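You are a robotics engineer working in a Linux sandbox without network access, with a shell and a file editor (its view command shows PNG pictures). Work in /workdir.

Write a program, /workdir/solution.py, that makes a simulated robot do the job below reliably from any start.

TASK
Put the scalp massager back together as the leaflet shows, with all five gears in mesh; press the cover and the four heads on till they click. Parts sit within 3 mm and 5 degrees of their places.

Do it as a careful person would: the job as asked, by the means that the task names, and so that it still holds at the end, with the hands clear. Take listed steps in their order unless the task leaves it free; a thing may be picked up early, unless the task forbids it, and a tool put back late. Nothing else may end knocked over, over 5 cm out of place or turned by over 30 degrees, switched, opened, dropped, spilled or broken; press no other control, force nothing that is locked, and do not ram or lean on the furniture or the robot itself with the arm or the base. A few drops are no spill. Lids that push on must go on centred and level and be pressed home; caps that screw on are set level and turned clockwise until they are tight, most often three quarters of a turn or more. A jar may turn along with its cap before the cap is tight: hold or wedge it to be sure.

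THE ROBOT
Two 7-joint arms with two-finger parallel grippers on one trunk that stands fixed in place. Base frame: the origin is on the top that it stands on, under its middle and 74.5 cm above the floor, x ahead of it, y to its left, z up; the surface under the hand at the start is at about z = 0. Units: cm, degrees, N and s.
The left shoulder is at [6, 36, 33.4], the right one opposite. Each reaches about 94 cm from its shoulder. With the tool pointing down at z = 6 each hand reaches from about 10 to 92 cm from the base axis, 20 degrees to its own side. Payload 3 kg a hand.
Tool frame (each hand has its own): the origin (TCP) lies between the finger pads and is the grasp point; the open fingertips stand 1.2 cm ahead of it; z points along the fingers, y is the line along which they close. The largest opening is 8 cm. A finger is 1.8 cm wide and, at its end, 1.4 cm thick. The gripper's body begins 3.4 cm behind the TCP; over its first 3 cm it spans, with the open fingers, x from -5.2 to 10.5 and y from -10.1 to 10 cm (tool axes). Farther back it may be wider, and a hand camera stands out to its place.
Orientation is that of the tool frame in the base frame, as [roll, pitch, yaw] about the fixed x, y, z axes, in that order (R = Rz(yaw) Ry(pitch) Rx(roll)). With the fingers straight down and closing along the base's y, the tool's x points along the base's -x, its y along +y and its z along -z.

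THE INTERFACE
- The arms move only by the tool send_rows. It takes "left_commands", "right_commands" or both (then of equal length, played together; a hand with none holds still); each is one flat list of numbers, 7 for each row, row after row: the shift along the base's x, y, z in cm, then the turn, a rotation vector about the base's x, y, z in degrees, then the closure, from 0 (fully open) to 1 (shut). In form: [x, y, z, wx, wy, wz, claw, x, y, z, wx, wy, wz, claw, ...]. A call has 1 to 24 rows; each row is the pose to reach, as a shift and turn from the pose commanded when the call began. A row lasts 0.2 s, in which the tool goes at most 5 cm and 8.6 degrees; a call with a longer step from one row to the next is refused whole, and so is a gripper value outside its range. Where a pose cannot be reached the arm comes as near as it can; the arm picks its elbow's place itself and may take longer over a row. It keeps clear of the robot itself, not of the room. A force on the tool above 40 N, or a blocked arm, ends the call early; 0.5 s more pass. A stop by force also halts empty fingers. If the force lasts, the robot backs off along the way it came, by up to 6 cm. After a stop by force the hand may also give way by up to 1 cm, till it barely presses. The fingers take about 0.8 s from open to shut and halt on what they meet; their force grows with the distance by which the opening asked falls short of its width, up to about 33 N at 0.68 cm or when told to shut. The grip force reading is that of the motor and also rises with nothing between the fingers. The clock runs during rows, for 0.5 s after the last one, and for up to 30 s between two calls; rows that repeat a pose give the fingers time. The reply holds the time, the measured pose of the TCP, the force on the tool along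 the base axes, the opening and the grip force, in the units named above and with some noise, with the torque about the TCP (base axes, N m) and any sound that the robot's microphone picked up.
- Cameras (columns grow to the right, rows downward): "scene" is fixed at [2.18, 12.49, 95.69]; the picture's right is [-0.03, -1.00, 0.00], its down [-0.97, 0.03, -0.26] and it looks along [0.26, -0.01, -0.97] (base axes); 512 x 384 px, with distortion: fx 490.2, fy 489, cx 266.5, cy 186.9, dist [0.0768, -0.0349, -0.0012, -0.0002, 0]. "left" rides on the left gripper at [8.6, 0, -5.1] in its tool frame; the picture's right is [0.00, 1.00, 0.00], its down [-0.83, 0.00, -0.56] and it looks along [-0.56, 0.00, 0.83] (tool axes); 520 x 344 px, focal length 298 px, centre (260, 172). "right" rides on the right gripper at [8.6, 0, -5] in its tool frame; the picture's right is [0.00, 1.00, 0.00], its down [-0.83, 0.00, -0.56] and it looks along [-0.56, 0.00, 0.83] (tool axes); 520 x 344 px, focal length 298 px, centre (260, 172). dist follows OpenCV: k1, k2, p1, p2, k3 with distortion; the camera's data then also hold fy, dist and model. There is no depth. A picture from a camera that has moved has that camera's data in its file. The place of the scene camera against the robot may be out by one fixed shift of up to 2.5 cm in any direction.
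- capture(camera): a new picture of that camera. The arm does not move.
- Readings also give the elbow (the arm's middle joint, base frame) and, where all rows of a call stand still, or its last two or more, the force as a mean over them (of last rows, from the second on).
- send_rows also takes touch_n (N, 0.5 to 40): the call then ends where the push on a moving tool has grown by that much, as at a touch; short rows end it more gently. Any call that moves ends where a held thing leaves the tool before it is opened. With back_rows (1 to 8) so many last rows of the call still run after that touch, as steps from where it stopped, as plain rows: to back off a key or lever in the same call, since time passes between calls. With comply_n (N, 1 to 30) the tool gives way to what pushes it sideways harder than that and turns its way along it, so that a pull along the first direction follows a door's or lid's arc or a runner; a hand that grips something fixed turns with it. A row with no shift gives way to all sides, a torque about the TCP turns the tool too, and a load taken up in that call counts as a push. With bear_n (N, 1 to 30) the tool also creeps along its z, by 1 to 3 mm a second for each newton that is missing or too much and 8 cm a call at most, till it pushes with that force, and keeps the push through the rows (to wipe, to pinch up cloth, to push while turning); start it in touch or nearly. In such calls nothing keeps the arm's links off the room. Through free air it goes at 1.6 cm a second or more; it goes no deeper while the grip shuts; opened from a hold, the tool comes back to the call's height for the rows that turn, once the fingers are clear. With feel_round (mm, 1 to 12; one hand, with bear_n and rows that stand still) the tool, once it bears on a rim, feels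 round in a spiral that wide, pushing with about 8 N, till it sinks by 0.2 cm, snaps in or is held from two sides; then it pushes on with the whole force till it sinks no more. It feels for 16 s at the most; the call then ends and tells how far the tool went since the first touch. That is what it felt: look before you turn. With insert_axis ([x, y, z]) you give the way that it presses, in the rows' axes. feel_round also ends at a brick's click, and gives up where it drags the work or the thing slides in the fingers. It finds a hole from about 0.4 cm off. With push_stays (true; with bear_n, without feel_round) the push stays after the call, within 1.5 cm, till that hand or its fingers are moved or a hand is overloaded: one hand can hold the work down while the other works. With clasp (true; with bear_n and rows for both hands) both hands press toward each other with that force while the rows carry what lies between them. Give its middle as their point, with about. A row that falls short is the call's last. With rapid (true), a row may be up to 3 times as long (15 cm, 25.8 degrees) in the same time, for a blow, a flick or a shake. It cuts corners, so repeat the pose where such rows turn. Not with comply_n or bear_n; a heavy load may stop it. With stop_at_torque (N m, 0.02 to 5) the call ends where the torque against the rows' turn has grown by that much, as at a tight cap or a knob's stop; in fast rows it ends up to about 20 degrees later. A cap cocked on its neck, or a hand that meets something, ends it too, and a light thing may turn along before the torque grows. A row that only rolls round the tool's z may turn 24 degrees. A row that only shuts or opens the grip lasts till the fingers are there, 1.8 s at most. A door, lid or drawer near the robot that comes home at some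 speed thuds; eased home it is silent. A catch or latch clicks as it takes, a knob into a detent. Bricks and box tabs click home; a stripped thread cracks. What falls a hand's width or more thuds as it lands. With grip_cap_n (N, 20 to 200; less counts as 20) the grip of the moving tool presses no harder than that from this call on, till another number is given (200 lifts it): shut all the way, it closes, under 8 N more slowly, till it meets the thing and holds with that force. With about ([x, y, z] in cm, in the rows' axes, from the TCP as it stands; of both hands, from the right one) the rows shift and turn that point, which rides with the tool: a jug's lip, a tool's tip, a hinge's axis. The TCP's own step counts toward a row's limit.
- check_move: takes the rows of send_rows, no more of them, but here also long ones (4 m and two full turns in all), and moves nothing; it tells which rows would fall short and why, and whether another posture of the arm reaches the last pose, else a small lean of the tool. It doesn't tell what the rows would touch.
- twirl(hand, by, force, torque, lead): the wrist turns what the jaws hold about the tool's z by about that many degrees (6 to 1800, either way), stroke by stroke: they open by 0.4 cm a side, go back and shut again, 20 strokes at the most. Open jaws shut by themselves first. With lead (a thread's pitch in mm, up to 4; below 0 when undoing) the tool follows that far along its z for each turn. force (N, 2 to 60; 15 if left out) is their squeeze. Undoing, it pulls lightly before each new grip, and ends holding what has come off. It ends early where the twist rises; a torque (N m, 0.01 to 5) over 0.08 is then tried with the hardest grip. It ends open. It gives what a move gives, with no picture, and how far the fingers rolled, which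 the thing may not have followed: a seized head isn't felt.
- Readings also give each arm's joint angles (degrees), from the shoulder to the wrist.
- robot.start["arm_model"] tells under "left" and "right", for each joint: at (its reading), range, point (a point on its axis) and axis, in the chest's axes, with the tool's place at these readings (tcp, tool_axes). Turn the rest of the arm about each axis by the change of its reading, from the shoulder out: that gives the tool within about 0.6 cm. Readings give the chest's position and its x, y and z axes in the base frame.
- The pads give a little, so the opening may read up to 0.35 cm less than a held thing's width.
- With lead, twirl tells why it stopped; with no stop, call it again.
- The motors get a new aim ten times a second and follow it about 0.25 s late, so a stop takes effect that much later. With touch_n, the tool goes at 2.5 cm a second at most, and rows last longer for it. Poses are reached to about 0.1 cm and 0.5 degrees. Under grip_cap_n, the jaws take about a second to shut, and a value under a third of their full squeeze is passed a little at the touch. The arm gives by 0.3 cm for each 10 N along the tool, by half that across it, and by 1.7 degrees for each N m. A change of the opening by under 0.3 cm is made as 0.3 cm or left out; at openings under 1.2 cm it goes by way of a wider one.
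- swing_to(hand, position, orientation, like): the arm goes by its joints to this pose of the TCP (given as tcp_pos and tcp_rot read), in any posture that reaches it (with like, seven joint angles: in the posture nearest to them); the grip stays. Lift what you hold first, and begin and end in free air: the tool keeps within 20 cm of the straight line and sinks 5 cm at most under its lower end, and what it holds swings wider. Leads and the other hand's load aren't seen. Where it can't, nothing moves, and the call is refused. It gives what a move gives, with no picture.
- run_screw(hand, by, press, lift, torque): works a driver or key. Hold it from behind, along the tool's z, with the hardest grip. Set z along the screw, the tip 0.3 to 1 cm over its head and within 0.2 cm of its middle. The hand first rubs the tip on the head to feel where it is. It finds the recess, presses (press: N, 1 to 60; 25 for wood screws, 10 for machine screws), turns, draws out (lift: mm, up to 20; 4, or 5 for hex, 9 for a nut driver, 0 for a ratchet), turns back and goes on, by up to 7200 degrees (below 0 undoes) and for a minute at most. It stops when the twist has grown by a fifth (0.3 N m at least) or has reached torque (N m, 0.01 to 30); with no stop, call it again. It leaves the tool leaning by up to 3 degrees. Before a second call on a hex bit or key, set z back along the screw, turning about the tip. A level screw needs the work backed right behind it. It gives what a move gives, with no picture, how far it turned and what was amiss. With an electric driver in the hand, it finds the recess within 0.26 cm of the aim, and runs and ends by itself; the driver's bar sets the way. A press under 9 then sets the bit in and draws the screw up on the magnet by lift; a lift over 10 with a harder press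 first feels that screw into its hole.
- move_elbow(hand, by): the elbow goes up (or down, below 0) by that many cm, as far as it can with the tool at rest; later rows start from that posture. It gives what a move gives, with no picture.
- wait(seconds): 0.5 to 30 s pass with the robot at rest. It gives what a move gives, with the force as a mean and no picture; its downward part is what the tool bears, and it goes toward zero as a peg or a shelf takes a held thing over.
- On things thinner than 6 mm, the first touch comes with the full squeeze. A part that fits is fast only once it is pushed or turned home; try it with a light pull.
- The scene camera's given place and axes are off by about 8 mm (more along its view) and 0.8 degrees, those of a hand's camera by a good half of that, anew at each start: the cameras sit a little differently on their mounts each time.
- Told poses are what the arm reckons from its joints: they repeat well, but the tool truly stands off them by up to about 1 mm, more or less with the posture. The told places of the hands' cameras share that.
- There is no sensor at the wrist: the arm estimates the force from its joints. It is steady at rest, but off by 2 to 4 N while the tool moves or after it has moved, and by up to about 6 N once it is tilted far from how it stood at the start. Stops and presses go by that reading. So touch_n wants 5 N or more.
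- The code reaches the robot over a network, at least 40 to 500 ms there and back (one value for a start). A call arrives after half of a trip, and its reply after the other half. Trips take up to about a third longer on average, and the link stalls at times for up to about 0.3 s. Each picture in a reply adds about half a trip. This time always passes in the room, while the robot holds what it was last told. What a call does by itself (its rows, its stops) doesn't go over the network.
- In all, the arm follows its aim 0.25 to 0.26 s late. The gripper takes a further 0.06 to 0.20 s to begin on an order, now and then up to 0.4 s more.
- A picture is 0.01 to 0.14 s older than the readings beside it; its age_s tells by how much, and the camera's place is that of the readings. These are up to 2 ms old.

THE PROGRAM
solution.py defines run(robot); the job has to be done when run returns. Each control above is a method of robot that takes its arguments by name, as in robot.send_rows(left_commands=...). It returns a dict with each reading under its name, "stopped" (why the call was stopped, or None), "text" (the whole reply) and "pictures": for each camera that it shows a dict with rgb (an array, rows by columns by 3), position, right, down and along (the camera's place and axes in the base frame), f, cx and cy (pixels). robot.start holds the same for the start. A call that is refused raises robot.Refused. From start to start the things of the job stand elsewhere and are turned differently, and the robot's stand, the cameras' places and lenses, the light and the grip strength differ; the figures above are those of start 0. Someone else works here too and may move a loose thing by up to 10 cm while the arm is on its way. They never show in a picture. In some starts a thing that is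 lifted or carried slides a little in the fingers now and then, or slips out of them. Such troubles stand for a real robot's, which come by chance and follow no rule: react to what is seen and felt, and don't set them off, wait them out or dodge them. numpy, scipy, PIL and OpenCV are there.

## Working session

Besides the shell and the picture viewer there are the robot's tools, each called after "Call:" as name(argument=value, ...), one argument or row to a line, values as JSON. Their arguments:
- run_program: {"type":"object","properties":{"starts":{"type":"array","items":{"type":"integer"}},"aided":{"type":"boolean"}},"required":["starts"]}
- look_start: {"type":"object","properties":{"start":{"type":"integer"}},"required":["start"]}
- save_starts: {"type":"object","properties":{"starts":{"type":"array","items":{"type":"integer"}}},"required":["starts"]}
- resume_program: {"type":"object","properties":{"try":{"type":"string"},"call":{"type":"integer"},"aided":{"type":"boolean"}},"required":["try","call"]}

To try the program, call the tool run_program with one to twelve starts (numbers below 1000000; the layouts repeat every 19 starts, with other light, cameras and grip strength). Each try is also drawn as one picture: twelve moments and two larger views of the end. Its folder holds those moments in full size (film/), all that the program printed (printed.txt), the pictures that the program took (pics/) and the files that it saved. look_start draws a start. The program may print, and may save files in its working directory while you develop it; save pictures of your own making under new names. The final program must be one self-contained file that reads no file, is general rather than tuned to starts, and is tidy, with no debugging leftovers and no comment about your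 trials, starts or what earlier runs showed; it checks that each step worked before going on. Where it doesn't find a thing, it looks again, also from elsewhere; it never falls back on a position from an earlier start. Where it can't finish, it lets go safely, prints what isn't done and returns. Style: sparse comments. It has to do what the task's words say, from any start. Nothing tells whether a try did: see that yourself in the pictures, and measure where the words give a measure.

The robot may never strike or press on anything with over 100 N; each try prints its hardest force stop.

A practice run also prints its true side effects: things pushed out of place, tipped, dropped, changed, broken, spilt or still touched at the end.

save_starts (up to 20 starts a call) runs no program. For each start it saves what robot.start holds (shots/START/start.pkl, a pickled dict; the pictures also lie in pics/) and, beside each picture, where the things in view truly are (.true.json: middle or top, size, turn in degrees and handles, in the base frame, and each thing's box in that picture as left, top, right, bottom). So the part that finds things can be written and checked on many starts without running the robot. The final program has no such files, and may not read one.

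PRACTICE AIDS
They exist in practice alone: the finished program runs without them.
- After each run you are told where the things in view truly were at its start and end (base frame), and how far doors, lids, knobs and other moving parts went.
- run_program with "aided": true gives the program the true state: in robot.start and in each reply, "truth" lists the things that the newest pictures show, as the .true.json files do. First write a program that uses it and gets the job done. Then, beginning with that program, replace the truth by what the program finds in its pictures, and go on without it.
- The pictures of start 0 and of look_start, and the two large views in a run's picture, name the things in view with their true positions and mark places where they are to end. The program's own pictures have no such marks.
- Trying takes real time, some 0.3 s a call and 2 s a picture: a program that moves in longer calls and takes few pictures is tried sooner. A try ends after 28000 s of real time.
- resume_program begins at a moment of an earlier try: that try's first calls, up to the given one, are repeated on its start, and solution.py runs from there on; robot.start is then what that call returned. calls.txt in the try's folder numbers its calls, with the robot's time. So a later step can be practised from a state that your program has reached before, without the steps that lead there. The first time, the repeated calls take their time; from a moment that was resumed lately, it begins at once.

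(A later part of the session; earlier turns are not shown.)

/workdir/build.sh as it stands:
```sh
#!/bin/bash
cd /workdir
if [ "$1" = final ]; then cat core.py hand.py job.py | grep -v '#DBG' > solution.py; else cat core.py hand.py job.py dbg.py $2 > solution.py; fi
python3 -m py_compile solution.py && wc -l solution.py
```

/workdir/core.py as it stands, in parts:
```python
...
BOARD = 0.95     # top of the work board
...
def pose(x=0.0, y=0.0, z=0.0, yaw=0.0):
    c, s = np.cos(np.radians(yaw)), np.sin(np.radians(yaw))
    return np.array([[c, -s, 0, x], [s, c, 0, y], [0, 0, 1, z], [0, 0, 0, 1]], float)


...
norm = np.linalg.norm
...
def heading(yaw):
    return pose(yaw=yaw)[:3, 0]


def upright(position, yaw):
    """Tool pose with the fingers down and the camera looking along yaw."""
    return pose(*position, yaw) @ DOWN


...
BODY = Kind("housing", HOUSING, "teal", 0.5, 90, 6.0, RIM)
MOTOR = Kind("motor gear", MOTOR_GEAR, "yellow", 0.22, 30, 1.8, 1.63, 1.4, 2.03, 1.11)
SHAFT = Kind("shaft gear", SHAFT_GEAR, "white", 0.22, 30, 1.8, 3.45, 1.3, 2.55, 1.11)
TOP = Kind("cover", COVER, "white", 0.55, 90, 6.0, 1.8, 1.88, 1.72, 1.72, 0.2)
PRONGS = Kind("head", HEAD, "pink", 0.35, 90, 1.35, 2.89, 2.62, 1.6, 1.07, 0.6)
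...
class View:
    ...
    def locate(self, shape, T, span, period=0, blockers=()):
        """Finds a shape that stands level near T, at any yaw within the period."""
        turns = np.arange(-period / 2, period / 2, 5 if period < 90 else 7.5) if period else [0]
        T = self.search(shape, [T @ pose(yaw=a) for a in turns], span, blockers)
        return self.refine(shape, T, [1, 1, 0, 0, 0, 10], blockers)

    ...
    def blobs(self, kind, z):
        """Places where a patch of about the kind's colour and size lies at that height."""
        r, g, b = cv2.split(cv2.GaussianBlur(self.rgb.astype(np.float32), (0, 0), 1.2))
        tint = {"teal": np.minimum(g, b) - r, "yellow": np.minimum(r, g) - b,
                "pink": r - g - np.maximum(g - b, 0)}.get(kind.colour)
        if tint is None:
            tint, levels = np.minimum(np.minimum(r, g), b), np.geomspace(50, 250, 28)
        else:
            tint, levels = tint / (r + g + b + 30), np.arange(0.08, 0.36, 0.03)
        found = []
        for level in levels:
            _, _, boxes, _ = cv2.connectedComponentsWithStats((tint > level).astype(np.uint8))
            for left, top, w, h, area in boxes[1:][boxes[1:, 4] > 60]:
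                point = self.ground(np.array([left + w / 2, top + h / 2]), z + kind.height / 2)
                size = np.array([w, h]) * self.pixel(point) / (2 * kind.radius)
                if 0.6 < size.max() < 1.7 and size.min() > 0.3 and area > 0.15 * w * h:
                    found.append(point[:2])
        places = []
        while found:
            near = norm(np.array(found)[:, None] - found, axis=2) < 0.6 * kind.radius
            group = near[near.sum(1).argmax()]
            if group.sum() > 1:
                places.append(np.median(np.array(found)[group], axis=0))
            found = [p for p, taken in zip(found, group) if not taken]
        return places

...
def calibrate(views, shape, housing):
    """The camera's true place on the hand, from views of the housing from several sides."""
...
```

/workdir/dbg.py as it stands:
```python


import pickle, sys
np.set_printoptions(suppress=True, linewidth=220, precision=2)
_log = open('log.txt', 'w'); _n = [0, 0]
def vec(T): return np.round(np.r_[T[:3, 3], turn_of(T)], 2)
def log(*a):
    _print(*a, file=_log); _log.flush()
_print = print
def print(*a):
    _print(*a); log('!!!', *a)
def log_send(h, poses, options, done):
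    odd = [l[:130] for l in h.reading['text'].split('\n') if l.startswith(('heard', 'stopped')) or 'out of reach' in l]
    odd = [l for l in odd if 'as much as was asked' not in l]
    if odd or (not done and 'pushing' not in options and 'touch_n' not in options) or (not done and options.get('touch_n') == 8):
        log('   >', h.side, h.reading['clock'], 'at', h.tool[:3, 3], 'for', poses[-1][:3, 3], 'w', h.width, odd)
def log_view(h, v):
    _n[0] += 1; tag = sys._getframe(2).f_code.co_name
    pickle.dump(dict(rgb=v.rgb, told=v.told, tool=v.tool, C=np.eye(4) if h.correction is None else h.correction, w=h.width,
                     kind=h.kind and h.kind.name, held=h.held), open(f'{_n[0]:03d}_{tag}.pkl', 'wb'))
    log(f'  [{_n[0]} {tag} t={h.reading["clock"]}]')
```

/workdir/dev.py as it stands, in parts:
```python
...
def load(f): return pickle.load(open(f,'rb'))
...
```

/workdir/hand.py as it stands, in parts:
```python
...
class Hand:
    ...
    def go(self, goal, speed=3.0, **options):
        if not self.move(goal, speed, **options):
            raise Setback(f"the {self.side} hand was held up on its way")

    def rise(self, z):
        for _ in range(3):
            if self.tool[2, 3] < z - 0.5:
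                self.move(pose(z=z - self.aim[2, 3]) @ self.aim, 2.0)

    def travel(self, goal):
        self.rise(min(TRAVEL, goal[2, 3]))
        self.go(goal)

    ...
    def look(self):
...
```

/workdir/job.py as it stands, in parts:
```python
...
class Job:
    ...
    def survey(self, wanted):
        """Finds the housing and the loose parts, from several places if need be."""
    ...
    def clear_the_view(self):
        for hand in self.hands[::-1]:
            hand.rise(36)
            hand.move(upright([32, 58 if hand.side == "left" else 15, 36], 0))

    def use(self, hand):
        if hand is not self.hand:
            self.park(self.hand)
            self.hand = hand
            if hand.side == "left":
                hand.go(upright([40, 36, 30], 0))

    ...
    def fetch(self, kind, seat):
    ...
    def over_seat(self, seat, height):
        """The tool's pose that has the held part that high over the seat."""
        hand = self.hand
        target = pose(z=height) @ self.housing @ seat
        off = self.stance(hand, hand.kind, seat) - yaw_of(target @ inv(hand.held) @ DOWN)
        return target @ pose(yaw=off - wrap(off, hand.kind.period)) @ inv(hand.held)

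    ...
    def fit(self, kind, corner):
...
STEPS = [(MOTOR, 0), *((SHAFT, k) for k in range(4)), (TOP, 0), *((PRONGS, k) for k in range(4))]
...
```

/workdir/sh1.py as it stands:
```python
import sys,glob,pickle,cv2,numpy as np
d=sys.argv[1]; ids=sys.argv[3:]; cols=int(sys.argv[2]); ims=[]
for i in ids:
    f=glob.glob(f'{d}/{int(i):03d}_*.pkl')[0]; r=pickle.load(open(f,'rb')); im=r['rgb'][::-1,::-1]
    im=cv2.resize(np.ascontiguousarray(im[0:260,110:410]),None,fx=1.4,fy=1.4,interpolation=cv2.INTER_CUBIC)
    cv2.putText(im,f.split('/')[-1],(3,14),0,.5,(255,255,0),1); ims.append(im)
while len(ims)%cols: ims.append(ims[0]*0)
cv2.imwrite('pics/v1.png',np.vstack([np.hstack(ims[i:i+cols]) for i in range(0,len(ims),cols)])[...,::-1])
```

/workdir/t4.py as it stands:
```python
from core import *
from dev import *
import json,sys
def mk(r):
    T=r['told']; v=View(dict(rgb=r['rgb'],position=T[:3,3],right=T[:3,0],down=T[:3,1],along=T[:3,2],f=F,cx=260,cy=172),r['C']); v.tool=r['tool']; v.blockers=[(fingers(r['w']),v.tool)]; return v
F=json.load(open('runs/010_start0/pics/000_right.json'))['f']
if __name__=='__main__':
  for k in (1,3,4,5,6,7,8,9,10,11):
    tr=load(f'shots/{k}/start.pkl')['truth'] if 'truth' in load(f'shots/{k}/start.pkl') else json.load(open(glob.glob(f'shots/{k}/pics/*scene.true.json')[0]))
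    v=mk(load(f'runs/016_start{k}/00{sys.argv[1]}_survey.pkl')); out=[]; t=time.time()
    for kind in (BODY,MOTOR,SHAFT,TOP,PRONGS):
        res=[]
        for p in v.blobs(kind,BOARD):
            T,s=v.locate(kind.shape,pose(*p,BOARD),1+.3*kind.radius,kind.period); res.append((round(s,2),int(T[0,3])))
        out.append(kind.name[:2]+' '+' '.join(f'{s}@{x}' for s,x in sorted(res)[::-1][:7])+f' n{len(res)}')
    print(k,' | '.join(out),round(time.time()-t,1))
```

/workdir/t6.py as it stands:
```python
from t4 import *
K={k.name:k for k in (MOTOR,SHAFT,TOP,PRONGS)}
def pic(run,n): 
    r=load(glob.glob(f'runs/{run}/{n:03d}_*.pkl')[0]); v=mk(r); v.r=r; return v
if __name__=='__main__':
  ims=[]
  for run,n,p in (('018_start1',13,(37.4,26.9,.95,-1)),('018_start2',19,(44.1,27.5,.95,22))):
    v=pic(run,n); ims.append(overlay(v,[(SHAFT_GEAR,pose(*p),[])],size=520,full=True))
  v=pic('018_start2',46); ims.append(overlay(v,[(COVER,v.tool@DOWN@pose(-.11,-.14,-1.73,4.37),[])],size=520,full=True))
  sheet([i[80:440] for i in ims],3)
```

View /workdir/runs/019_start7/film.png

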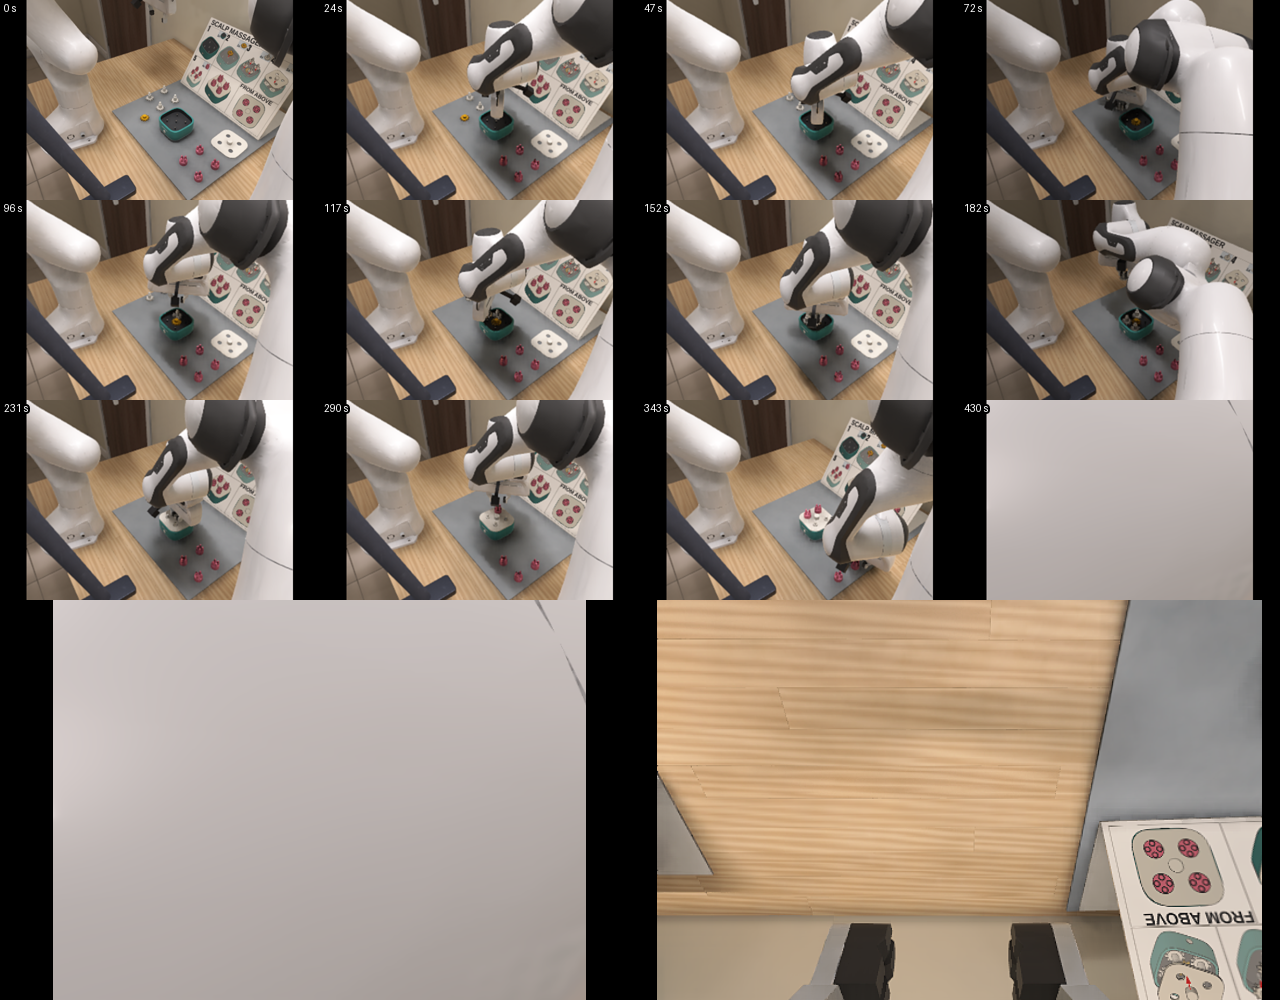

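```bash
cd /workdir && export OMP_NUM_THREADS=1 OPENBLAS_NUM_THREADS=1 && python3 - <<'E'
s=open('core.py').read()
s=s.replace("""        r, g, b = cv2.split(cv2.GaussianBlur(self.rgb.astype(np.float32), (0, 0), 1.2))
""","""        rgb = cv2.GaussianBlur(self.rgb.astype(np.float32), (0, 0), 1.2)
        h, w = rgb.shape[:2]
        grey = np.median(rgb[h // 4:-h // 4, w // 4:-w // 4], axis=(0, 1))
        r, g, b = cv2.split(rgb * grey.mean() / grey)
""").replace("np.arange(0.08, 0.36, 0.03)","np.arange(0.05, 0.36, 0.025)")
open('core.py','w').write(s)
E
cat > t12.py <<'E'
from t6 import *
for f in sorted(glob.glob('runs/01[89]*/001_survey.pkl')):
    v=mk(load(f)); out=[]
    for kind in (BODY,MOTOR,SHAFT,TOP,PRONGS):
        res=[]
        for p in v.blobs(kind,BOARD):
            if p[0]>52: continue
            T,s=v.locate(kind.shape,pose(*p,BOARD),1+.3*kind.radius,kind.period); res.append(int(100*s))
        out.append(kind.name[:2]+' '+' '.join(map(str,sorted(res)[::-1][:6])))
    print(f[9:16],'|'.join(out))
E
python3 t12.py
cat > exp5.py <<'E'


def run(robot):
    job = Job(robot); job.clear_the_view()
    rng = np.random.default_rng(int(abs(robot.start['right_tcp_pos'][0]) * 1000))
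    mode = MODE(rng)
    n0, drops = mode
    for kind, c in STEPS[:n0]: job.fit(kind, c)
    if job.housing is None: job.survey(MOTOR); job.calibrate()
    for kind, c in STEPS[n0:n0 + drops]:
        try:
            seat = job.seat(kind, c); job.fetch(kind, seat); h = job.hand
            goal = job.over_seat(seat, kind.entry + 2.5); h.rise(goal[2, 3])
            d = goal[:3, 3] - h.aim[:3, 3]; back = rng.uniform(0.5, 6)
            h.go(pose(*-(back + 4) * d / norm(d)) @ goal)
            u = d / norm(d); a = h.aim; h.kind = None
            rows = []
            for k in range(1, 5): rows += [*(u * 2.0 * k), 0, 0, 0, 1.0 if k < 2 else 1 - (kind.width + 2) / 8]
            h.reading = robot.send_rows(**{h.side + '_commands': [float(x) for x in rows]}); h.aim = h.tool; h.closure = 0
            job.use(job.hands[0]); h = job.hand; h.closure = 0
            log('DROP', kind.name, vec(job.housing), [(k.name, vec(s).tolist()) for k, s in job.fitted])
            for yaw in (0, 70, 140):
                h.travel(upright([*(job.housing[:2, 3] - 3 * heading(yaw)[:2]), 17], yaw)); h.look()
        except Setback as e: print(e)
    pickle.dump(dict(H=job.housing, fitted=[(k.name, s) for k, s in job.fitted]), open('state.pkl', 'wb'))
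    job.hand.travel(upright([22, 15, 28], 0))
def MODE(rng): return MODES[int(rng.integers(len(MODES)))]
MODES = [(2, 3), (1, 3), (6, 3), (7, 3), (5, 1), (0, 1), (3, 2)]
E
./build.sh exp5.py
```

```text
start1/ ho 82|mo 33|sh 40 36 31 31 -8|co 86 48|he 51 50 47 44
start2/ ho 85|mo 34|sh 36 36 36 35 -2|co 86|he 55 55 52 43
start3/ ho 75|mo 38|sh 34 33 33 29 -4|co 79|he 56 54 52 48
start4/ ho 80|mo 38|sh 40 37 36 34 7 0|co 86 47|he 59 54 53 52
start5/ ho 86|mo 37|sh 36 36 35 31|co 84|he 57 56 56 55
start6/ ho 80|mo 30|sh 34 33 30 29 -4|co 86 46|he 55 54 54 51
start10 ho 82|mo 32|sh 36 35 35 33 -1|co 85 42|he 52 51 51 46
start11 ho 84|mo 32|sh 39 38 37 35 -2|co 86 51|he 55 53 51 50
start12 ho 81|mo 35|sh 37 36 33 33 -2|co 83|he 59 57 53 52
start13 ho 86|mo 39|sh 39 37 36 36 -8|co 87 51|he 58 56 49 48
start14 ho 84|mo 33|sh 39 35 35 34 -6|co 84|he 59 57 52 51
start15 ho 81|mo 30|sh 36 35 34 28 0|co 86 43|he 50 45 45 43
start16 ho 83|mo 32|sh 40 36 35 34 -1|co 86 44 7|he 50 50 47 38
start17 ho 78|mo 37|sh 38 36 34 34|co 86 43|he 58 55 53 50
start18 ho 83|mo 35|sh 40 39 35 31|co 88 45|he 57 52 49 49
start7/ ho 82|mo 37|sh 38 36 36 36|co 85 48|he 53 49 49 49
start8/ ho 84|mo 32|sh 41 38 35 29 13 0|co 85 47|he 53 52 49 42
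start9/ ho 85|mo 41|sh 39 39 36 36 11 -5|co 86 50 6|he 61 58 55 52
885 solution.py
```

Call:
run_program(
  starts=[1,2,3,4,5,6,7,9],
)

```text
start 1: the program ran to its end; ended at 526 s after 290 calls; force stops 0; side effects: none; picture: runs/020_start1/film.png
truly, at the start (base frame, cm): scalp massager middle [35.2, 14.4, 3.6], turned -91.0 degrees; motor gear middle [29.4, 26.0, 1.7], turned -84.0 degrees; shaft gear middle [37.4, 26.9, 2.7], turned -91.0 degrees; shaft gear middle [37.5, 34.4, 2.7], turned -80.0 degrees; shaft gear middle [44.9, 26.8, 2.7], turned -69.0 degrees; shaft gear middle [45.0, 34.3, 2.7], turned -58.0 degrees; gear cover middle [45.5, -1.8, 1.8], turned -87.0 degrees; massage head middle [28.0, 2.0, 2.3], turned -91.0 degrees; massage head middle [27.9, -5.0, 2.3], turned -71.0 degrees; massage head middle [35.0, 1.9, 2.3], turned -51.0 degrees; massage head middle [34.9, -5.1, 2.3], turned -31.0 degrees; leaflet middle [64.1, 13.9, 14.2], turned -91.0 degrees; work board middle [47.7, 14.2, 0.5], turned -91.0 degrees
truly, at the end (base frame, cm): scalp massager middle [35.4, 14.7, 3.6], turned -90.0 degrees; motor gear middle [35.4, 14.7, 5.3], turned 91.0 degrees; shaft gear middle [37.7, 17.0, 6.3], turned -76.0 degrees; shaft gear middle [33.1, 12.4, 6.3], turned -78.0 degrees; shaft gear middle [33.1, 17.0, 6.3], turned -167.0 degrees; shaft gear middle [37.7, 12.4, 6.3], turned -78.0 degrees; gear cover middle [35.4, 14.7, 7.2], turned -179.0 degrees; massage head middle [33.1, 17.0, 8.4], turned 0.0 degrees; massage head middle [37.7, 12.4, 8.4], turned -91.0 degrees; massage head middle [37.7, 17.0, 8.4], turned -90.0 degrees; massage head middle [33.1, 12.4, 8.4], turned -2.0 degrees
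Trying again: the cover is not where it was.
The massager is assembled.

start 2: the program ran to its end; ended at 516 s after 324 calls; force stops 0; side effects: none; picture: runs/020_start2/film.png
truly, at the start (base frame, cm): scalp massager middle [34.6, 14.9, 3.6], turned -90.0 degrees; motor gear middle [28.6, 26.4, 1.7], turned -83.0 degrees; shaft gear middle [36.6, 27.4, 2.7], turned -90.0 degrees; shaft gear middle [36.5, 34.9, 2.7], turned -79.0 degrees; shaft gear middle [44.1, 27.5, 2.7], turned -68.0 degrees; shaft gear middle [44.0, 35.0, 2.7], turned -57.0 degrees; gear cover middle [45.2, -1.0, 1.8], turned -86.0 degrees; massage head middle [27.7, 2.4, 2.3], turned -90.0 degrees; massage head middle [27.7, -4.6, 2.3], turned -70.0 degrees; massage head middle [34.7, 2.4, 2.3], turned -50.0 degrees; massage head middle [34.7, -4.6, 2.3], turned -30.0 degrees; leaflet middle [63.5, 15.1, 14.2], turned -90.0 degrees; work board middle [47.1, 15.0, 0.5], turned -90.0 degrees
truly, at the end (base frame, cm): scalp massager middle [34.7, 15.3, 3.6], turned -86.0 degrees; motor gear middle [34.7, 15.3, 5.3], turned 95.0 degrees; shaft gear middle [36.8, 17.8, 6.3], turned 76.0 degrees; shaft gear middle [32.6, 12.9, 6.3], turned -75.0 degrees; shaft gear middle [32.3, 17.5, 6.3], turned -163.0 degrees; shaft gear middle [37.2, 13.2, 6.3], turned -74.0 degrees; gear cover middle [34.7, 15.3, 7.2], turned -86.0 degrees; massage head middle [32.0, 6.8, 2.2], turned -74.0 degrees; massage head middle [32.6, 12.9, 8.4], turned -86.0 degrees; massage head middle [36.9, 17.8, 8.4], turned -86.0 degrees; massage head middle [32.3, 17.5, 8.4], turned -87.0 degrees
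Trying again: the head slipped out of the fingers.
Trying again: no head is in sight.
Trying again: no head is to be seen.
Trying again: neither hand can get at the head.
Trying again: neither hand can get at the head.
Trying again: neither hand can get at the head.
Trying again: neither hand can get at the head.
Not fitted: head

start 3: the program ran to its end; ended at 411 s after 280 calls; force stops 0; side effects: none; picture: runs/020_start3/film.png
truly, at the start (base frame, cm): scalp massager middle [34.6, 14.4, 3.6], turned -92.0 degrees; motor gear middle [29.0, 26.1, 1.7], turned -85.0 degrees; shaft gear middle [37.0, 26.9, 2.7], turned -92.0 degrees; shaft gear middle [37.3, 34.4, 2.7], turned -81.0 degrees; shaft gear middle [44.5, 26.6, 2.7], turned -70.0 degrees; shaft gear middle [44.8, 34.1, 2.7], turned -59.0 degrees; gear cover middle [44.6, -1.9, 1.8], turned -88.0 degrees; massage head middle [27.2, 2.2, 2.3], turned -92.0 degrees; massage head middle [27.0, -4.8, 2.3], turned -72.0 degrees; massage head middle [34.2, 1.9, 2.3], turned -52.0 degrees; massage head middle [34.0, -5.1, 2.3], turned -32.0 degrees; leaflet middle [63.5, 13.5, 14.2], turned -92.0 degrees; work board middle [47.1, 14.0, 0.5], turned -92.0 degrees
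truly, at the end (base frame, cm): scalp massager middle [34.8, 14.6, 3.6], turned -91.0 degrees; motor gear middle [34.7, 14.6, 5.3], turned 90.0 degrees; shaft gear middle [37.1, 16.9, 6.3], turned -79.0 degrees; shaft gear middle [32.4, 12.4, 6.3], turned -73.0 degrees; shaft gear middle [32.5, 17.0, 6.3], turned -164.0 degrees; shaft gear middle [37.0, 12.3, 6.3], turned -75.0 degrees; gear cover middle [34.8, 14.6, 7.2], turned -91.0 degrees; massage head middle [32.5, 17.0, 8.4], turned -1.0 degrees; massage head middle [37.0, 12.3, 8.4], turned -91.0 degrees; massage head middle [37.1, 16.9, 8.4], turned -91.0 degrees; massage head middle [32.4, 12.4, 8.4], turned -1.0 degrees
The massager is assembled.

start 4: the program ran to its end; ended at 357 s after 248 calls; force stops 0; side effects: none; picture: runs/020_start4/film.png
truly, at the start (base frame, cm): scalp massager middle [30.6, 15.0, 3.6], turned -83.0 degrees; motor gear middle [23.2, 25.6, 1.7], turned -76.0 degrees; shaft gear middle [31.0, 27.6, 2.7], turned -83.0 degrees; shaft gear middle [30.1, 35.1, 2.7], turned -72.0 degrees; shaft gear middle [38.5, 28.6, 2.7], turned -61.0 degrees; shaft gear middle [37.5, 36.0, 2.7], turned -50.0 degrees; gear cover middle [43.1, 0.4, 1.8], turned -79.0 degrees; massage head middle [25.3, 1.7, 2.3], turned -83.0 degrees; massage head middle [26.2, -5.3, 2.3], turned -63.0 degrees; massage head middle [32.2, 2.6, 2.3], turned -43.0 degrees; massage head middle [33.1, -4.4, 2.3], turned -23.0 degrees; leaflet middle [59.3, 18.6, 14.2], turned -83.0 degrees; work board middle [43.0, 16.6, 0.5], turned -83.0 degrees
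truly, at the end (base frame, cm): scalp massager middle [30.5, 15.3, 3.6], turned -82.0 degrees; shaft gear middle [27.9, 17.2, 6.3], turned 55.0 degrees; shaft gear middle [33.1, 13.3, 6.3], turned 56.0 degrees; gear cover middle [30.5, 15.3, 7.2], turned -82.0 degrees; massage head middle [27.9, 17.2, 8.4], turned 7.0 degrees; massage head middle [33.1, 13.3, 8.4], turned -83.0 degrees; massage head middle [32.5, 17.9, 8.4], turned -82.0 degrees; massage head middle [28.6, 12.7, 8.4], turned 8.0 degrees
The massager is assembled.

start 5: the program ran to its end; ended at 347 s after 216 calls; force stops 0; side effects: ms cover is still touched; picture: runs/020_start5/film.png
truly, at the start (base frame, cm): scalp massager middle [34.7, 14.4, 3.6], turned -91.0 degrees; motor gear middle [28.8, 26.0, 1.7], turned -84.0 degrees; shaft gear middle [36.8, 26.9, 2.7], turned -91.0 degrees; shaft gear middle [37.0, 34.4, 2.7], turned -80.0 degrees; shaft gear middle [44.3, 26.8, 2.7], turned -69.0 degrees; shaft gear middle [44.5, 34.3, 2.7], turned -58.0 degrees; gear cover middle [44.9, -1.7, 1.8], turned -87.0 degrees; massage head middle [27.5, 2.0, 2.3], turned -91.0 degrees; massage head middle [27.4, -5.0, 2.3], turned -71.0 degrees; massage head middle [34.5, 1.9, 2.3], turned -51.0 degrees; massage head middle [34.4, -5.1, 2.3], turned -31.0 degrees; leaflet middle [63.5, 14.0, 14.2], turned -91.0 degrees; work board middle [47.2, 14.2, 0.5], turned -91.0 degrees
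truly, at the end (base frame, cm): scalp massager middle [34.6, 14.5, 3.6], turned -91.0 degrees; motor gear middle [34.6, 14.5, 5.3], turned 88.0 degrees; shaft gear middle [36.9, 16.7, 6.3], turned -104.0 degrees; shaft gear middle [32.3, 12.3, 6.3], turned -74.0 degrees; shaft gear middle [31.7, 17.1, 6.8], turned -153.0 degrees; shaft gear middle [36.8, 12.1, 6.3], turned -78.0 degrees; gear cover middle [31.9, -25.1, 34.1], turned -92.0 degrees; massage head middle [27.5, 2.0, 2.3], turned -91.0 degrees; massage head middle [27.4, -5.0, 2.3], turned -71.0 degrees; massage head middle [34.5, 1.9, 2.3], turned -51.0 degrees; massage head middle [34.4, -5.1, 2.3], turned -31.0 degrees
Trying again: the cover does not go down.
Trying again: the cover is not seen to sit well in the fingers.
Trying again: the cover is not seen to sit well in the fingers.
Trying again: the cover is not seen to sit well in the fingers.
Trying again: the cover is not seen to sit well in the fingers.
Trying again: the cover is not seen to sit well in the fingers.
Not fitted: cover, head, head, head, head

start 6: the program ran to its end; ended at 387 s after 253 calls; force stops 0; side effects: none; picture: runs/020_start6/film.png
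truly, at the start (base frame, cm): scalp massager middle [32.1, 15.2, 3.6], turned -84.0 degrees; motor gear middle [25.0, 26.0, 1.7], turned -77.0 degrees; shaft gear middle [32.9, 27.8, 2.7], turned -84.0 degrees; shaft gear middle [32.1, 35.3, 2.7], turned -73.0 degrees; shaft gear middle [40.3, 28.6, 2.7], turned -62.0 degrees; shaft gear middle [39.6, 36.0, 2.7], turned -51.0 degrees; gear cover middle [44.2, 0.3, 1.8], turned -80.0 degrees; massage head middle [26.5, 2.0, 2.3], turned -84.0 degrees; massage head middle [27.2, -4.9, 2.3], turned -64.0 degrees; massage head middle [33.4, 2.7, 2.3], turned -44.0 degrees; massage head middle [34.1, -4.2, 2.3], turned -24.0 degrees; leaflet middle [60.9, 18.1, 14.2], turned -84.0 degrees; work board middle [44.6, 16.4, 0.5], turned -84.0 degrees
truly, at the end (base frame, cm): scalp massager middle [32.3, 15.7, 3.6], turned -87.0 degrees; gear cover middle [32.3, 15.7, 7.2], turned -87.0 degrees; massage head middle [29.8, 17.9, 8.4], turned 3.0 degrees; massage head middle [34.7, 13.5, 8.4], turned -87.0 degrees; massage head middle [34.4, 18.1, 8.4], turned -88.0 degrees; massage head middle [30.1, 13.3, 8.4], turned 3.0 degrees
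The massager is assembled.

start 7: the program ran to its end; ended at 403 s after 251 calls; force stops 0; side effects: none; picture: runs/020_start7/film.png
truly, at the start (base frame, cm): scalp massager middle [32.6, 15.0, 3.6], turned -88.0 degrees; motor gear middle [26.1, 26.3, 1.7], turned -81.0 degrees; shaft gear middle [34.1, 27.6, 2.7], turned -88.0 degrees; shaft gear middle [33.8, 35.1, 2.7], turned -77.0 degrees; shaft gear middle [41.6, 27.9, 2.7], turned -66.0 degrees; shaft gear middle [41.3, 35.4, 2.7], turned -55.0 degrees; gear cover middle [43.8, -0.5, 1.8], turned -84.0 degrees; massage head middle [26.1, 2.2, 2.3], turned -88.0 degrees; massage head middle [26.4, -4.8, 2.3], turned -68.0 degrees; massage head middle [33.1, 2.5, 2.3], turned -48.0 degrees; massage head middle [33.4, -4.5, 2.3], turned -28.0 degrees; leaflet middle [61.5, 16.2, 14.2], turned -88.0 degrees; work board middle [45.1, 15.5, 0.5], turned -88.0 degrees
truly, at the end (base frame, cm): shaft gear middle [30.3, 17.4, 6.3], turned -167.0 degrees; shaft gear middle [35.0, 12.8, 6.3], turned -45.0 degrees
The massager is assembled.

start 9: the program ran to its end; ended at 462 s after 285 calls; force stops 0; side effects: none; picture: runs/020_start9/film.png
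truly, at the start (base frame, cm): scalp massager middle [31.4, 15.2, 3.6], turned -84.0 degrees; motor gear middle [24.3, 26.0, 1.7], turned -77.0 degrees; shaft gear middle [32.2, 27.8, 2.7], turned -84.0 degrees; shaft gear middle [31.4, 35.3, 2.7], turned -73.0 degrees; shaft gear middle [39.6, 28.6, 2.7], turned -62.0 degrees; shaft gear middle [38.9, 36.0, 2.7], turned -51.0 degrees; gear cover middle [43.4, 0.3, 1.8], turned -80.0 degrees; massage head middle [25.7, 2.1, 2.3], turned -84.0 degrees; massage head middle [26.4, -4.9, 2.3], turned -64.0 degrees; massage head middle [32.6, 2.7, 2.3], turned -44.0 degrees; massage head middle [33.3, -4.2, 2.3], turned -24.0 degrees; leaflet middle [60.1, 18.0, 14.2], turned -84.0 degrees; work board middle [43.8, 16.4, 0.5], turned -84.0 degrees
truly, at the end (base frame, cm): scalp massager middle [31.5, 15.5, 3.6], turned -83.0 degrees; gear cover middle [31.5, 15.5, 7.2], turned -83.0 degrees; massage head middle [28.9, 17.5, 8.4], turned 7.0 degrees; massage head middle [34.0, 13.6, 8.4], turned -83.0 degrees; massage head middle [33.4, 18.1, 8.4], turned -83.0 degrees; massage head middle [29.5, 13.0, 8.4], turned 6.0 degrees
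Trying again: the shaft gear slipped out of the fingers.
Trying again: the shaft gear is not where it was.
The massager is assembled.
```

```bash
cd /workdir && python3 an.py 020_start5 020_start6 020_start1 | cut -c1-220 | grep -v '^$' | uniq | head -24;  grep -v '  try' runs/020_start5/log.txt | sed -n '/^cover/,/Trying/p' | cut -c1-130; grep -v '  try' runs/019_start15/log.txt | sed -n '/^cover/,/inspect \[/p' | cut -c1-130 | tail -14
```

```text
020_start5 m 0.11|s 0.04|s 1.01 0.09|s 0.97 0.19|sL 0.03|c 1.50 1.48 1.44 1.43
   min fouc0.87 foum0.42 fous0.41 helc0.22 helm0.46 hels0.43 houc0.97 houm0.96 hous0.9 insm0.48 inss0.53
   cal right [-0.41 -0.15 -0.15 -0.04 0.36 -0.85] [34.69 14.47 0.95 0. 0. -0.64] 0.19
   cal left [ 0.35 0.34 0.49 0.19 0.06 -0.12] [34.6 14.53 0.95 0. 0. -0.74] 0.27
   [44 hover t=252.9] !!! Trying again: the cover does not go down.  <- down 1.43 off [0.01 0.05]
   [47 hover t=289.6] c slid held [-0.01 0.19 -1.72 0. -0. 13.68] 0.22 w 1.75 | was [0.03, 0.19, -1.72, 0.0, 0.0, -0.04]
   [47 hover t=289.6] !!! Trying again: the cover is not seen to sit well in the fingers.  <- held [-0.01 0.19 -1.72 0. -0. 13.68] 0.22 w 1.75
   [50 hover t=302.5] c slid held [ 0.48 -0.13 -1.73 0. 0. -1.07] 0.23 w 1.75 | was [-0.01, 0.19, -1.72, 0.0, -0.0, 13.68]
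   [50 hover t=302.5] !!! Trying again: the cover is not seen to sit well in the fingers.  <- held [ 0.48 -0.13 -1.73 0. 0. -1.07] 0.23 w 1.75
   [53 hover t=315.2] c slid held [ 0.68 0.02 -1.73 0. 0. -1.27] 0.22 w 1.75 | was [0.48, -0.13, -1.73, 0.0, 0.0, -1.07]
   [53 hover t=315.2] !!! Trying again: the cover is not seen to sit well in the fingers.  <- held [ 0.68 0.02 -1.73 0. 0. -1.27] 0.22 w 1.75
   [56 hover t=327.9] c slid held [ 0.54 -0.05 -1.89 -0.36 4.04 -1.49] 0.26 w 1.75 | was [0.68, 0.02, -1.73, 0.0, 0.0, -1.27]
   [56 hover t=327.9] !!! Trying again: the cover is not seen to sit well in the fingers.  <- held [ 0.54 -0.05 -1.89 -0.36 4.04 -1.49] 0.26 w 1.75
   [59 hover t=340.6] c slid held [ 0.12 0.27 -1.79 -0.47 9.5 -1.66] 0.33 w 1.75 | was [0.54, -0.05, -1.89, -0.36, 4.04, -1.49]
   [59 hover t=340.6] !!! Trying again: the cover is not seen to sit well in the fingers.  <- held [ 0.12 0.27 -1.79 -0.47 9.5 -1.66] 0.33 w 1.75
   [59 hover t=340.6] !!! Not fitted: cover, head, head, head, head  <- !!! Trying again: the cover is not seen to sit well in the fingers.
020_start6 m 0.93 0.03|s 0.10|s 0.97 0.01|s 0.99 0.06|s 0.05|c 0.25 F21|h 0.92 0.60 F8|h 0.98 0.63 F5|h 0.63 F7|h 1.08 0.72 F6
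   min fouc0.87 fouh0.56 foum0.36 fous0.4 helc0.72 helh0.61 helm0.43 hels0.39 houc0.94 houh0.68 houm0.94 hous0.91 insc0.82 insh0.72 insm0.44 inss0.47
   cal right [ 0.29 -0.22 -0.69 0.03 0.27 -0.13] [32.24 15.08 0.95 0. 0. 5.69] 0.18
020_start1 m 0.09|s 0.92 0.04|s 0.98 0.10|s 0.93 0.05|sL 0.03|c|c 0.17 F21|h 0.92 0.60 F7|h 0.83 0.62 F8|h 1.04 0.57 F8|h 0.89 0.60 F5
   min fouc0.17 fouh0.59 foum0.49 fous0.44 helc0.66 helh0.51 helm0.45 hels0.42 houc0.96 houh0.66 houm0.97 hous0.95 insc0.77 insh0.71 insm0.46 inss0.55
   cal right [ 0.36 -0.35 1.04 -0.47 -0.24 0.31] [35.08 14.48 0.95 0. 0. -1.09] 0.23
   cal left [-0.01 -0.2 -0.12 0.18 -0.45 -0.31] [35.26 14.42 0.95 0. 0. 0.02] 0.17
   [41 fetch t=263.9] !!! Trying again: the cover is not where it was.  <- found [45.32 -0.92 0.95 0. -0. 3.48] 0.17
cover right [44.82 -1.57  0.95  0.    0.    2.26] yaw 2
  [40 fetch t=234.6]
   found [44.9  -1.69  0.95  0.   -0.    3.37] 0.94
  [41 fetch t=239.6]
   found [44.92 -1.67  0.95  0.   -0.    3.35] 0.87
  [42 fetch t=244.2]
   held [ 0.01  0.14 -1.72  0.    0.    0.02] 0.8 w 1.77
  [43 hover t=250.3]
   held [ 0.01  0.15 -1.72  0.    0.    0.01] 0.79 w 1.77
   housing [34.66 14.59  0.95 -0.   -0.   -0.72] 0.98
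   hover 4.22 off [-0.14 -0.02 -0.11 -0.16  0.15 -0.05]
  [44 hover t=252.9]
   held [ 0.03  0.19 -1.72  0.    0.   -0.04] 0.78 w 1.77
   housing [34.64 14.58  0.95 -0.   -0.   -0.68] 0.97
   hover 2.12 off [ 0.03  0.1   0.05 -0.01  0.3  -0.13]
   down 1.5 off [0.02 0.01]
   down 1.48 off [-0.04  0.11]
   down 1.44 off [-0.02  0.08]
   down 1.43 off [0.01 0.05]
!!! Trying again: the cover does not go down.
   held [-0.07  0.02 -1.75 -0.   -0.    0.21] 0.75 w 1.75
   housing [31.82 15.    0.95 -0.   -0.    1.76] 0.97
   hover 4.22 off [0.02 0.05 0.01 0.17 0.27 0.3 ]
  [47 hover t=279.6]
   held [-0.08  0.02 -1.75 -0.   -0.    0.17] 0.77 w 1.75
   housing [31.84 15.    0.95 -0.   -0.    1.74] 0.93
   hover 2.12 off [0.02 0.15 0.14 0.41 0.1  0.32]
   down 1.84 off [0.06 0.02]
   down 1.17 off [ 0.03 -0.11]
   down 0.18 off [-0.01 -0.04]
   > right 310.3 at [31.9  14.96  8.05] for [31.84 14.86  7.05] w 1.75 ['heard: snap']
   press [-3.3 -2.9 19.9] True [31.9  14.96  8.05]
  [48 inspect t=316.8]
   inspect [-0.03 -0.03  0.13  0.14 -0.17  1.48] 0.83
```

```bash
cd /workdir && grep -v '  try' runs/020_start5/log.txt | grep -E 'inspect|gear|down|hover [0-9]' | cut -c1-110 | sed -n 1,40p | grep -v 'hover 3'; python3 - <<'E'
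import pickle,glob,cv2,numpy as np
ims=[]
for i in (23,29,39,43,44,45):
    f=glob.glob(f'/workdir/runs/020_start5/{i:03d}_*.pkl')[0]; im=np.ascontiguousarray(pickle.load(open(f,'rb'))['rgb'][::-1,::-1]); cv2.putText(im,f[-16:],(3,14),0,.5,(255,255,0),1); ims.append(im)
cv2.imwrite('/workdir/pics/v1.png',np.vstack([np.hstack(ims[:3]),np.hstack(ims[3:])])[...,::-1])
E
```

```text
motor gear right [29.18 26.31  0.95 -0.    0.    4.95] yaw -33
   hover 1.5100000000000002 off [ 0.13  0.07 -0.02 -0.06 -0.15  0.94]
   down 0.11 off [-0.    0.02]
  [11 inspect t=61.5]
   inspect [-0.03  0.07 -0.04  0.6  -0.36 -0.28] 0.48
shaft gear right [37.22 27.09  0.95  0.   -0.   -1.23] yaw 58
   hover 1.5100000000000002 off [ 0.02  0.02  0.02 -0.08 -0.07 -0.51]
   down 0.04 off [0.06 0.05]
  [17 inspect t=91.5]
   inspect [ 0.01 -0.01 -0.02 -0.15  0.7   2.4 ] 0.56
shaft gear right [ 44.67  26.88   0.95   0.    -0.   -10.85] yaw 226
   hover 1.5100000000000002 off [ 0.11  0.03  0.    0.02 -0.17  0.58]
   down 1.01 off [-0.05  0.02]
   down 0.09 off [-0.05  0.09]
  [23 inspect t=132.3]
   inspect [ 0.02  0.01  0.04 -0.29 -0.33 -0.63] 0.53
shaft gear right [37.4  34.58  0.95 -0.   -0.    9.66] yaw 38
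   hover 1.5100000000000002 off [ 0.06 -0.08 -0.02 -0.33 -0.06  0.72]
   down 0.97 off [0.02 0.05]
   down 0.19 off [ 0. -0.]
  [29 inspect t=168.8]
   inspect [ 0.06  0.04 -0.01  0.12  0.11 -0.07] 0.58
shaft gear left [44.89 34.36  0.95  0.   -0.    0.95] yaw -31
   hover 1.5100000000000002 off [-0.   -0.05  0.02 -0.08  0.14  0.21]
   down 0.03 off [-0.05  0.02]
  [39 inspect t=224.3]
   inspect [ 0.01 -0.04 -0.05  0.41  0.24  0.05] 0.53
   hover 4.22 off [-0.14 -0.02 -0.11 -0.16  0.15 -0.05]
   hover 2.12 off [ 0.03  0.1   0.05 -0.01  0.3  -0.13]
   down 1.5 off [0.02 0.01]
   down 1.48 off [-0.04  0.11]
   down 1.44 off [-0.02  0.08]
   down 1.43 off [0.01 0.05]
!!! Trying again: the cover does not go down.
```

View /workdir/pics/v1.png

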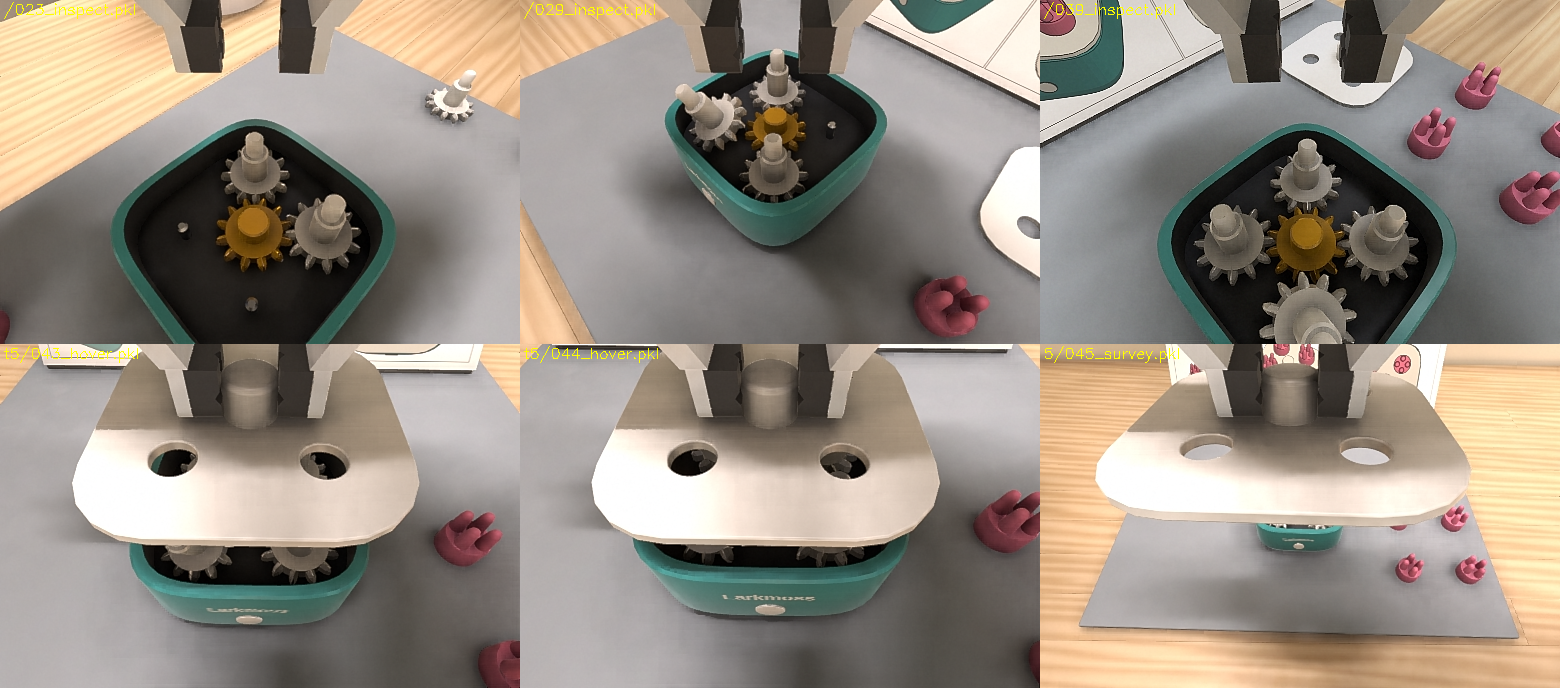

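```bash
cd /workdir && python3 sh1.py runs/020_start5 3 26 27 28; grep -v '  try' runs/020_start5/log.txt | sed -n '/\[26 /,/\[29 /p' | cut -c1-110
```

```text
  [26 fetch t=145.8]
   held [  0.     0.1   -2.48   0.     0.   -29.12] 0.49 w 1.19
  [27 hover t=151.5]
   held [ -0.06   0.1   -2.48   0.     0.   -28.61] 0.5 w 1.17
   housing [34.63 14.63  0.95  0.    0.   -0.76] 0.91
   hover 3.6100000000000003 off [ 0.02 -0.11  0.01 -0.34 -0.08  0.45]
  [28 hover t=153.6]
   held [ -0.05   0.1   -2.48   0.     0.   -28.36] 0.53 w 1.17
   housing [34.62 14.62  0.95  0.    0.   -0.79] 0.91
   hover 1.5100000000000002 off [ 0.06 -0.08 -0.02 -0.33 -0.06  0.72]
   down 0.97 off [0.02 0.05]
   down 0.19 off [ 0. -0.]
  [29 inspect t=168.8]
```

View /workdir/pics/v1.png

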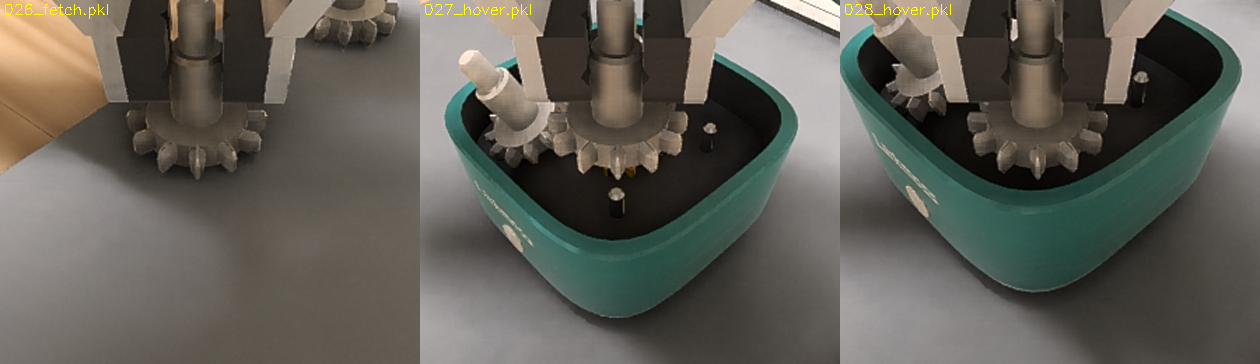

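```bash
cd /workdir && sed -i 's/kind.entry + 2.5/kind.height + 2/g' job.py exp5.py && sed -i 's/^def MODE(rng).*/def MODE(rng): return MODES[int(rng.integers(len(MODES)))]/; s/^MODES = .*/MODES = [(2, 3), (1, 3), (6, 3), (7, 3), (5, 1), (3, 2), (6,3), (2,3)]/' exp5.py && ./build.sh dev exp5.py && tail -3 solution.py
```

```text
913 solution.py
    job.hand.travel(upright([22, 15, 28], 0))
def MODE(rng): return MODES[int(rng.integers(len(MODES)))]
MODES = [(2, 3), (1, 3), (6, 3), (7, 3), (5, 1), (3, 2), (6,3), (2,3)]
```

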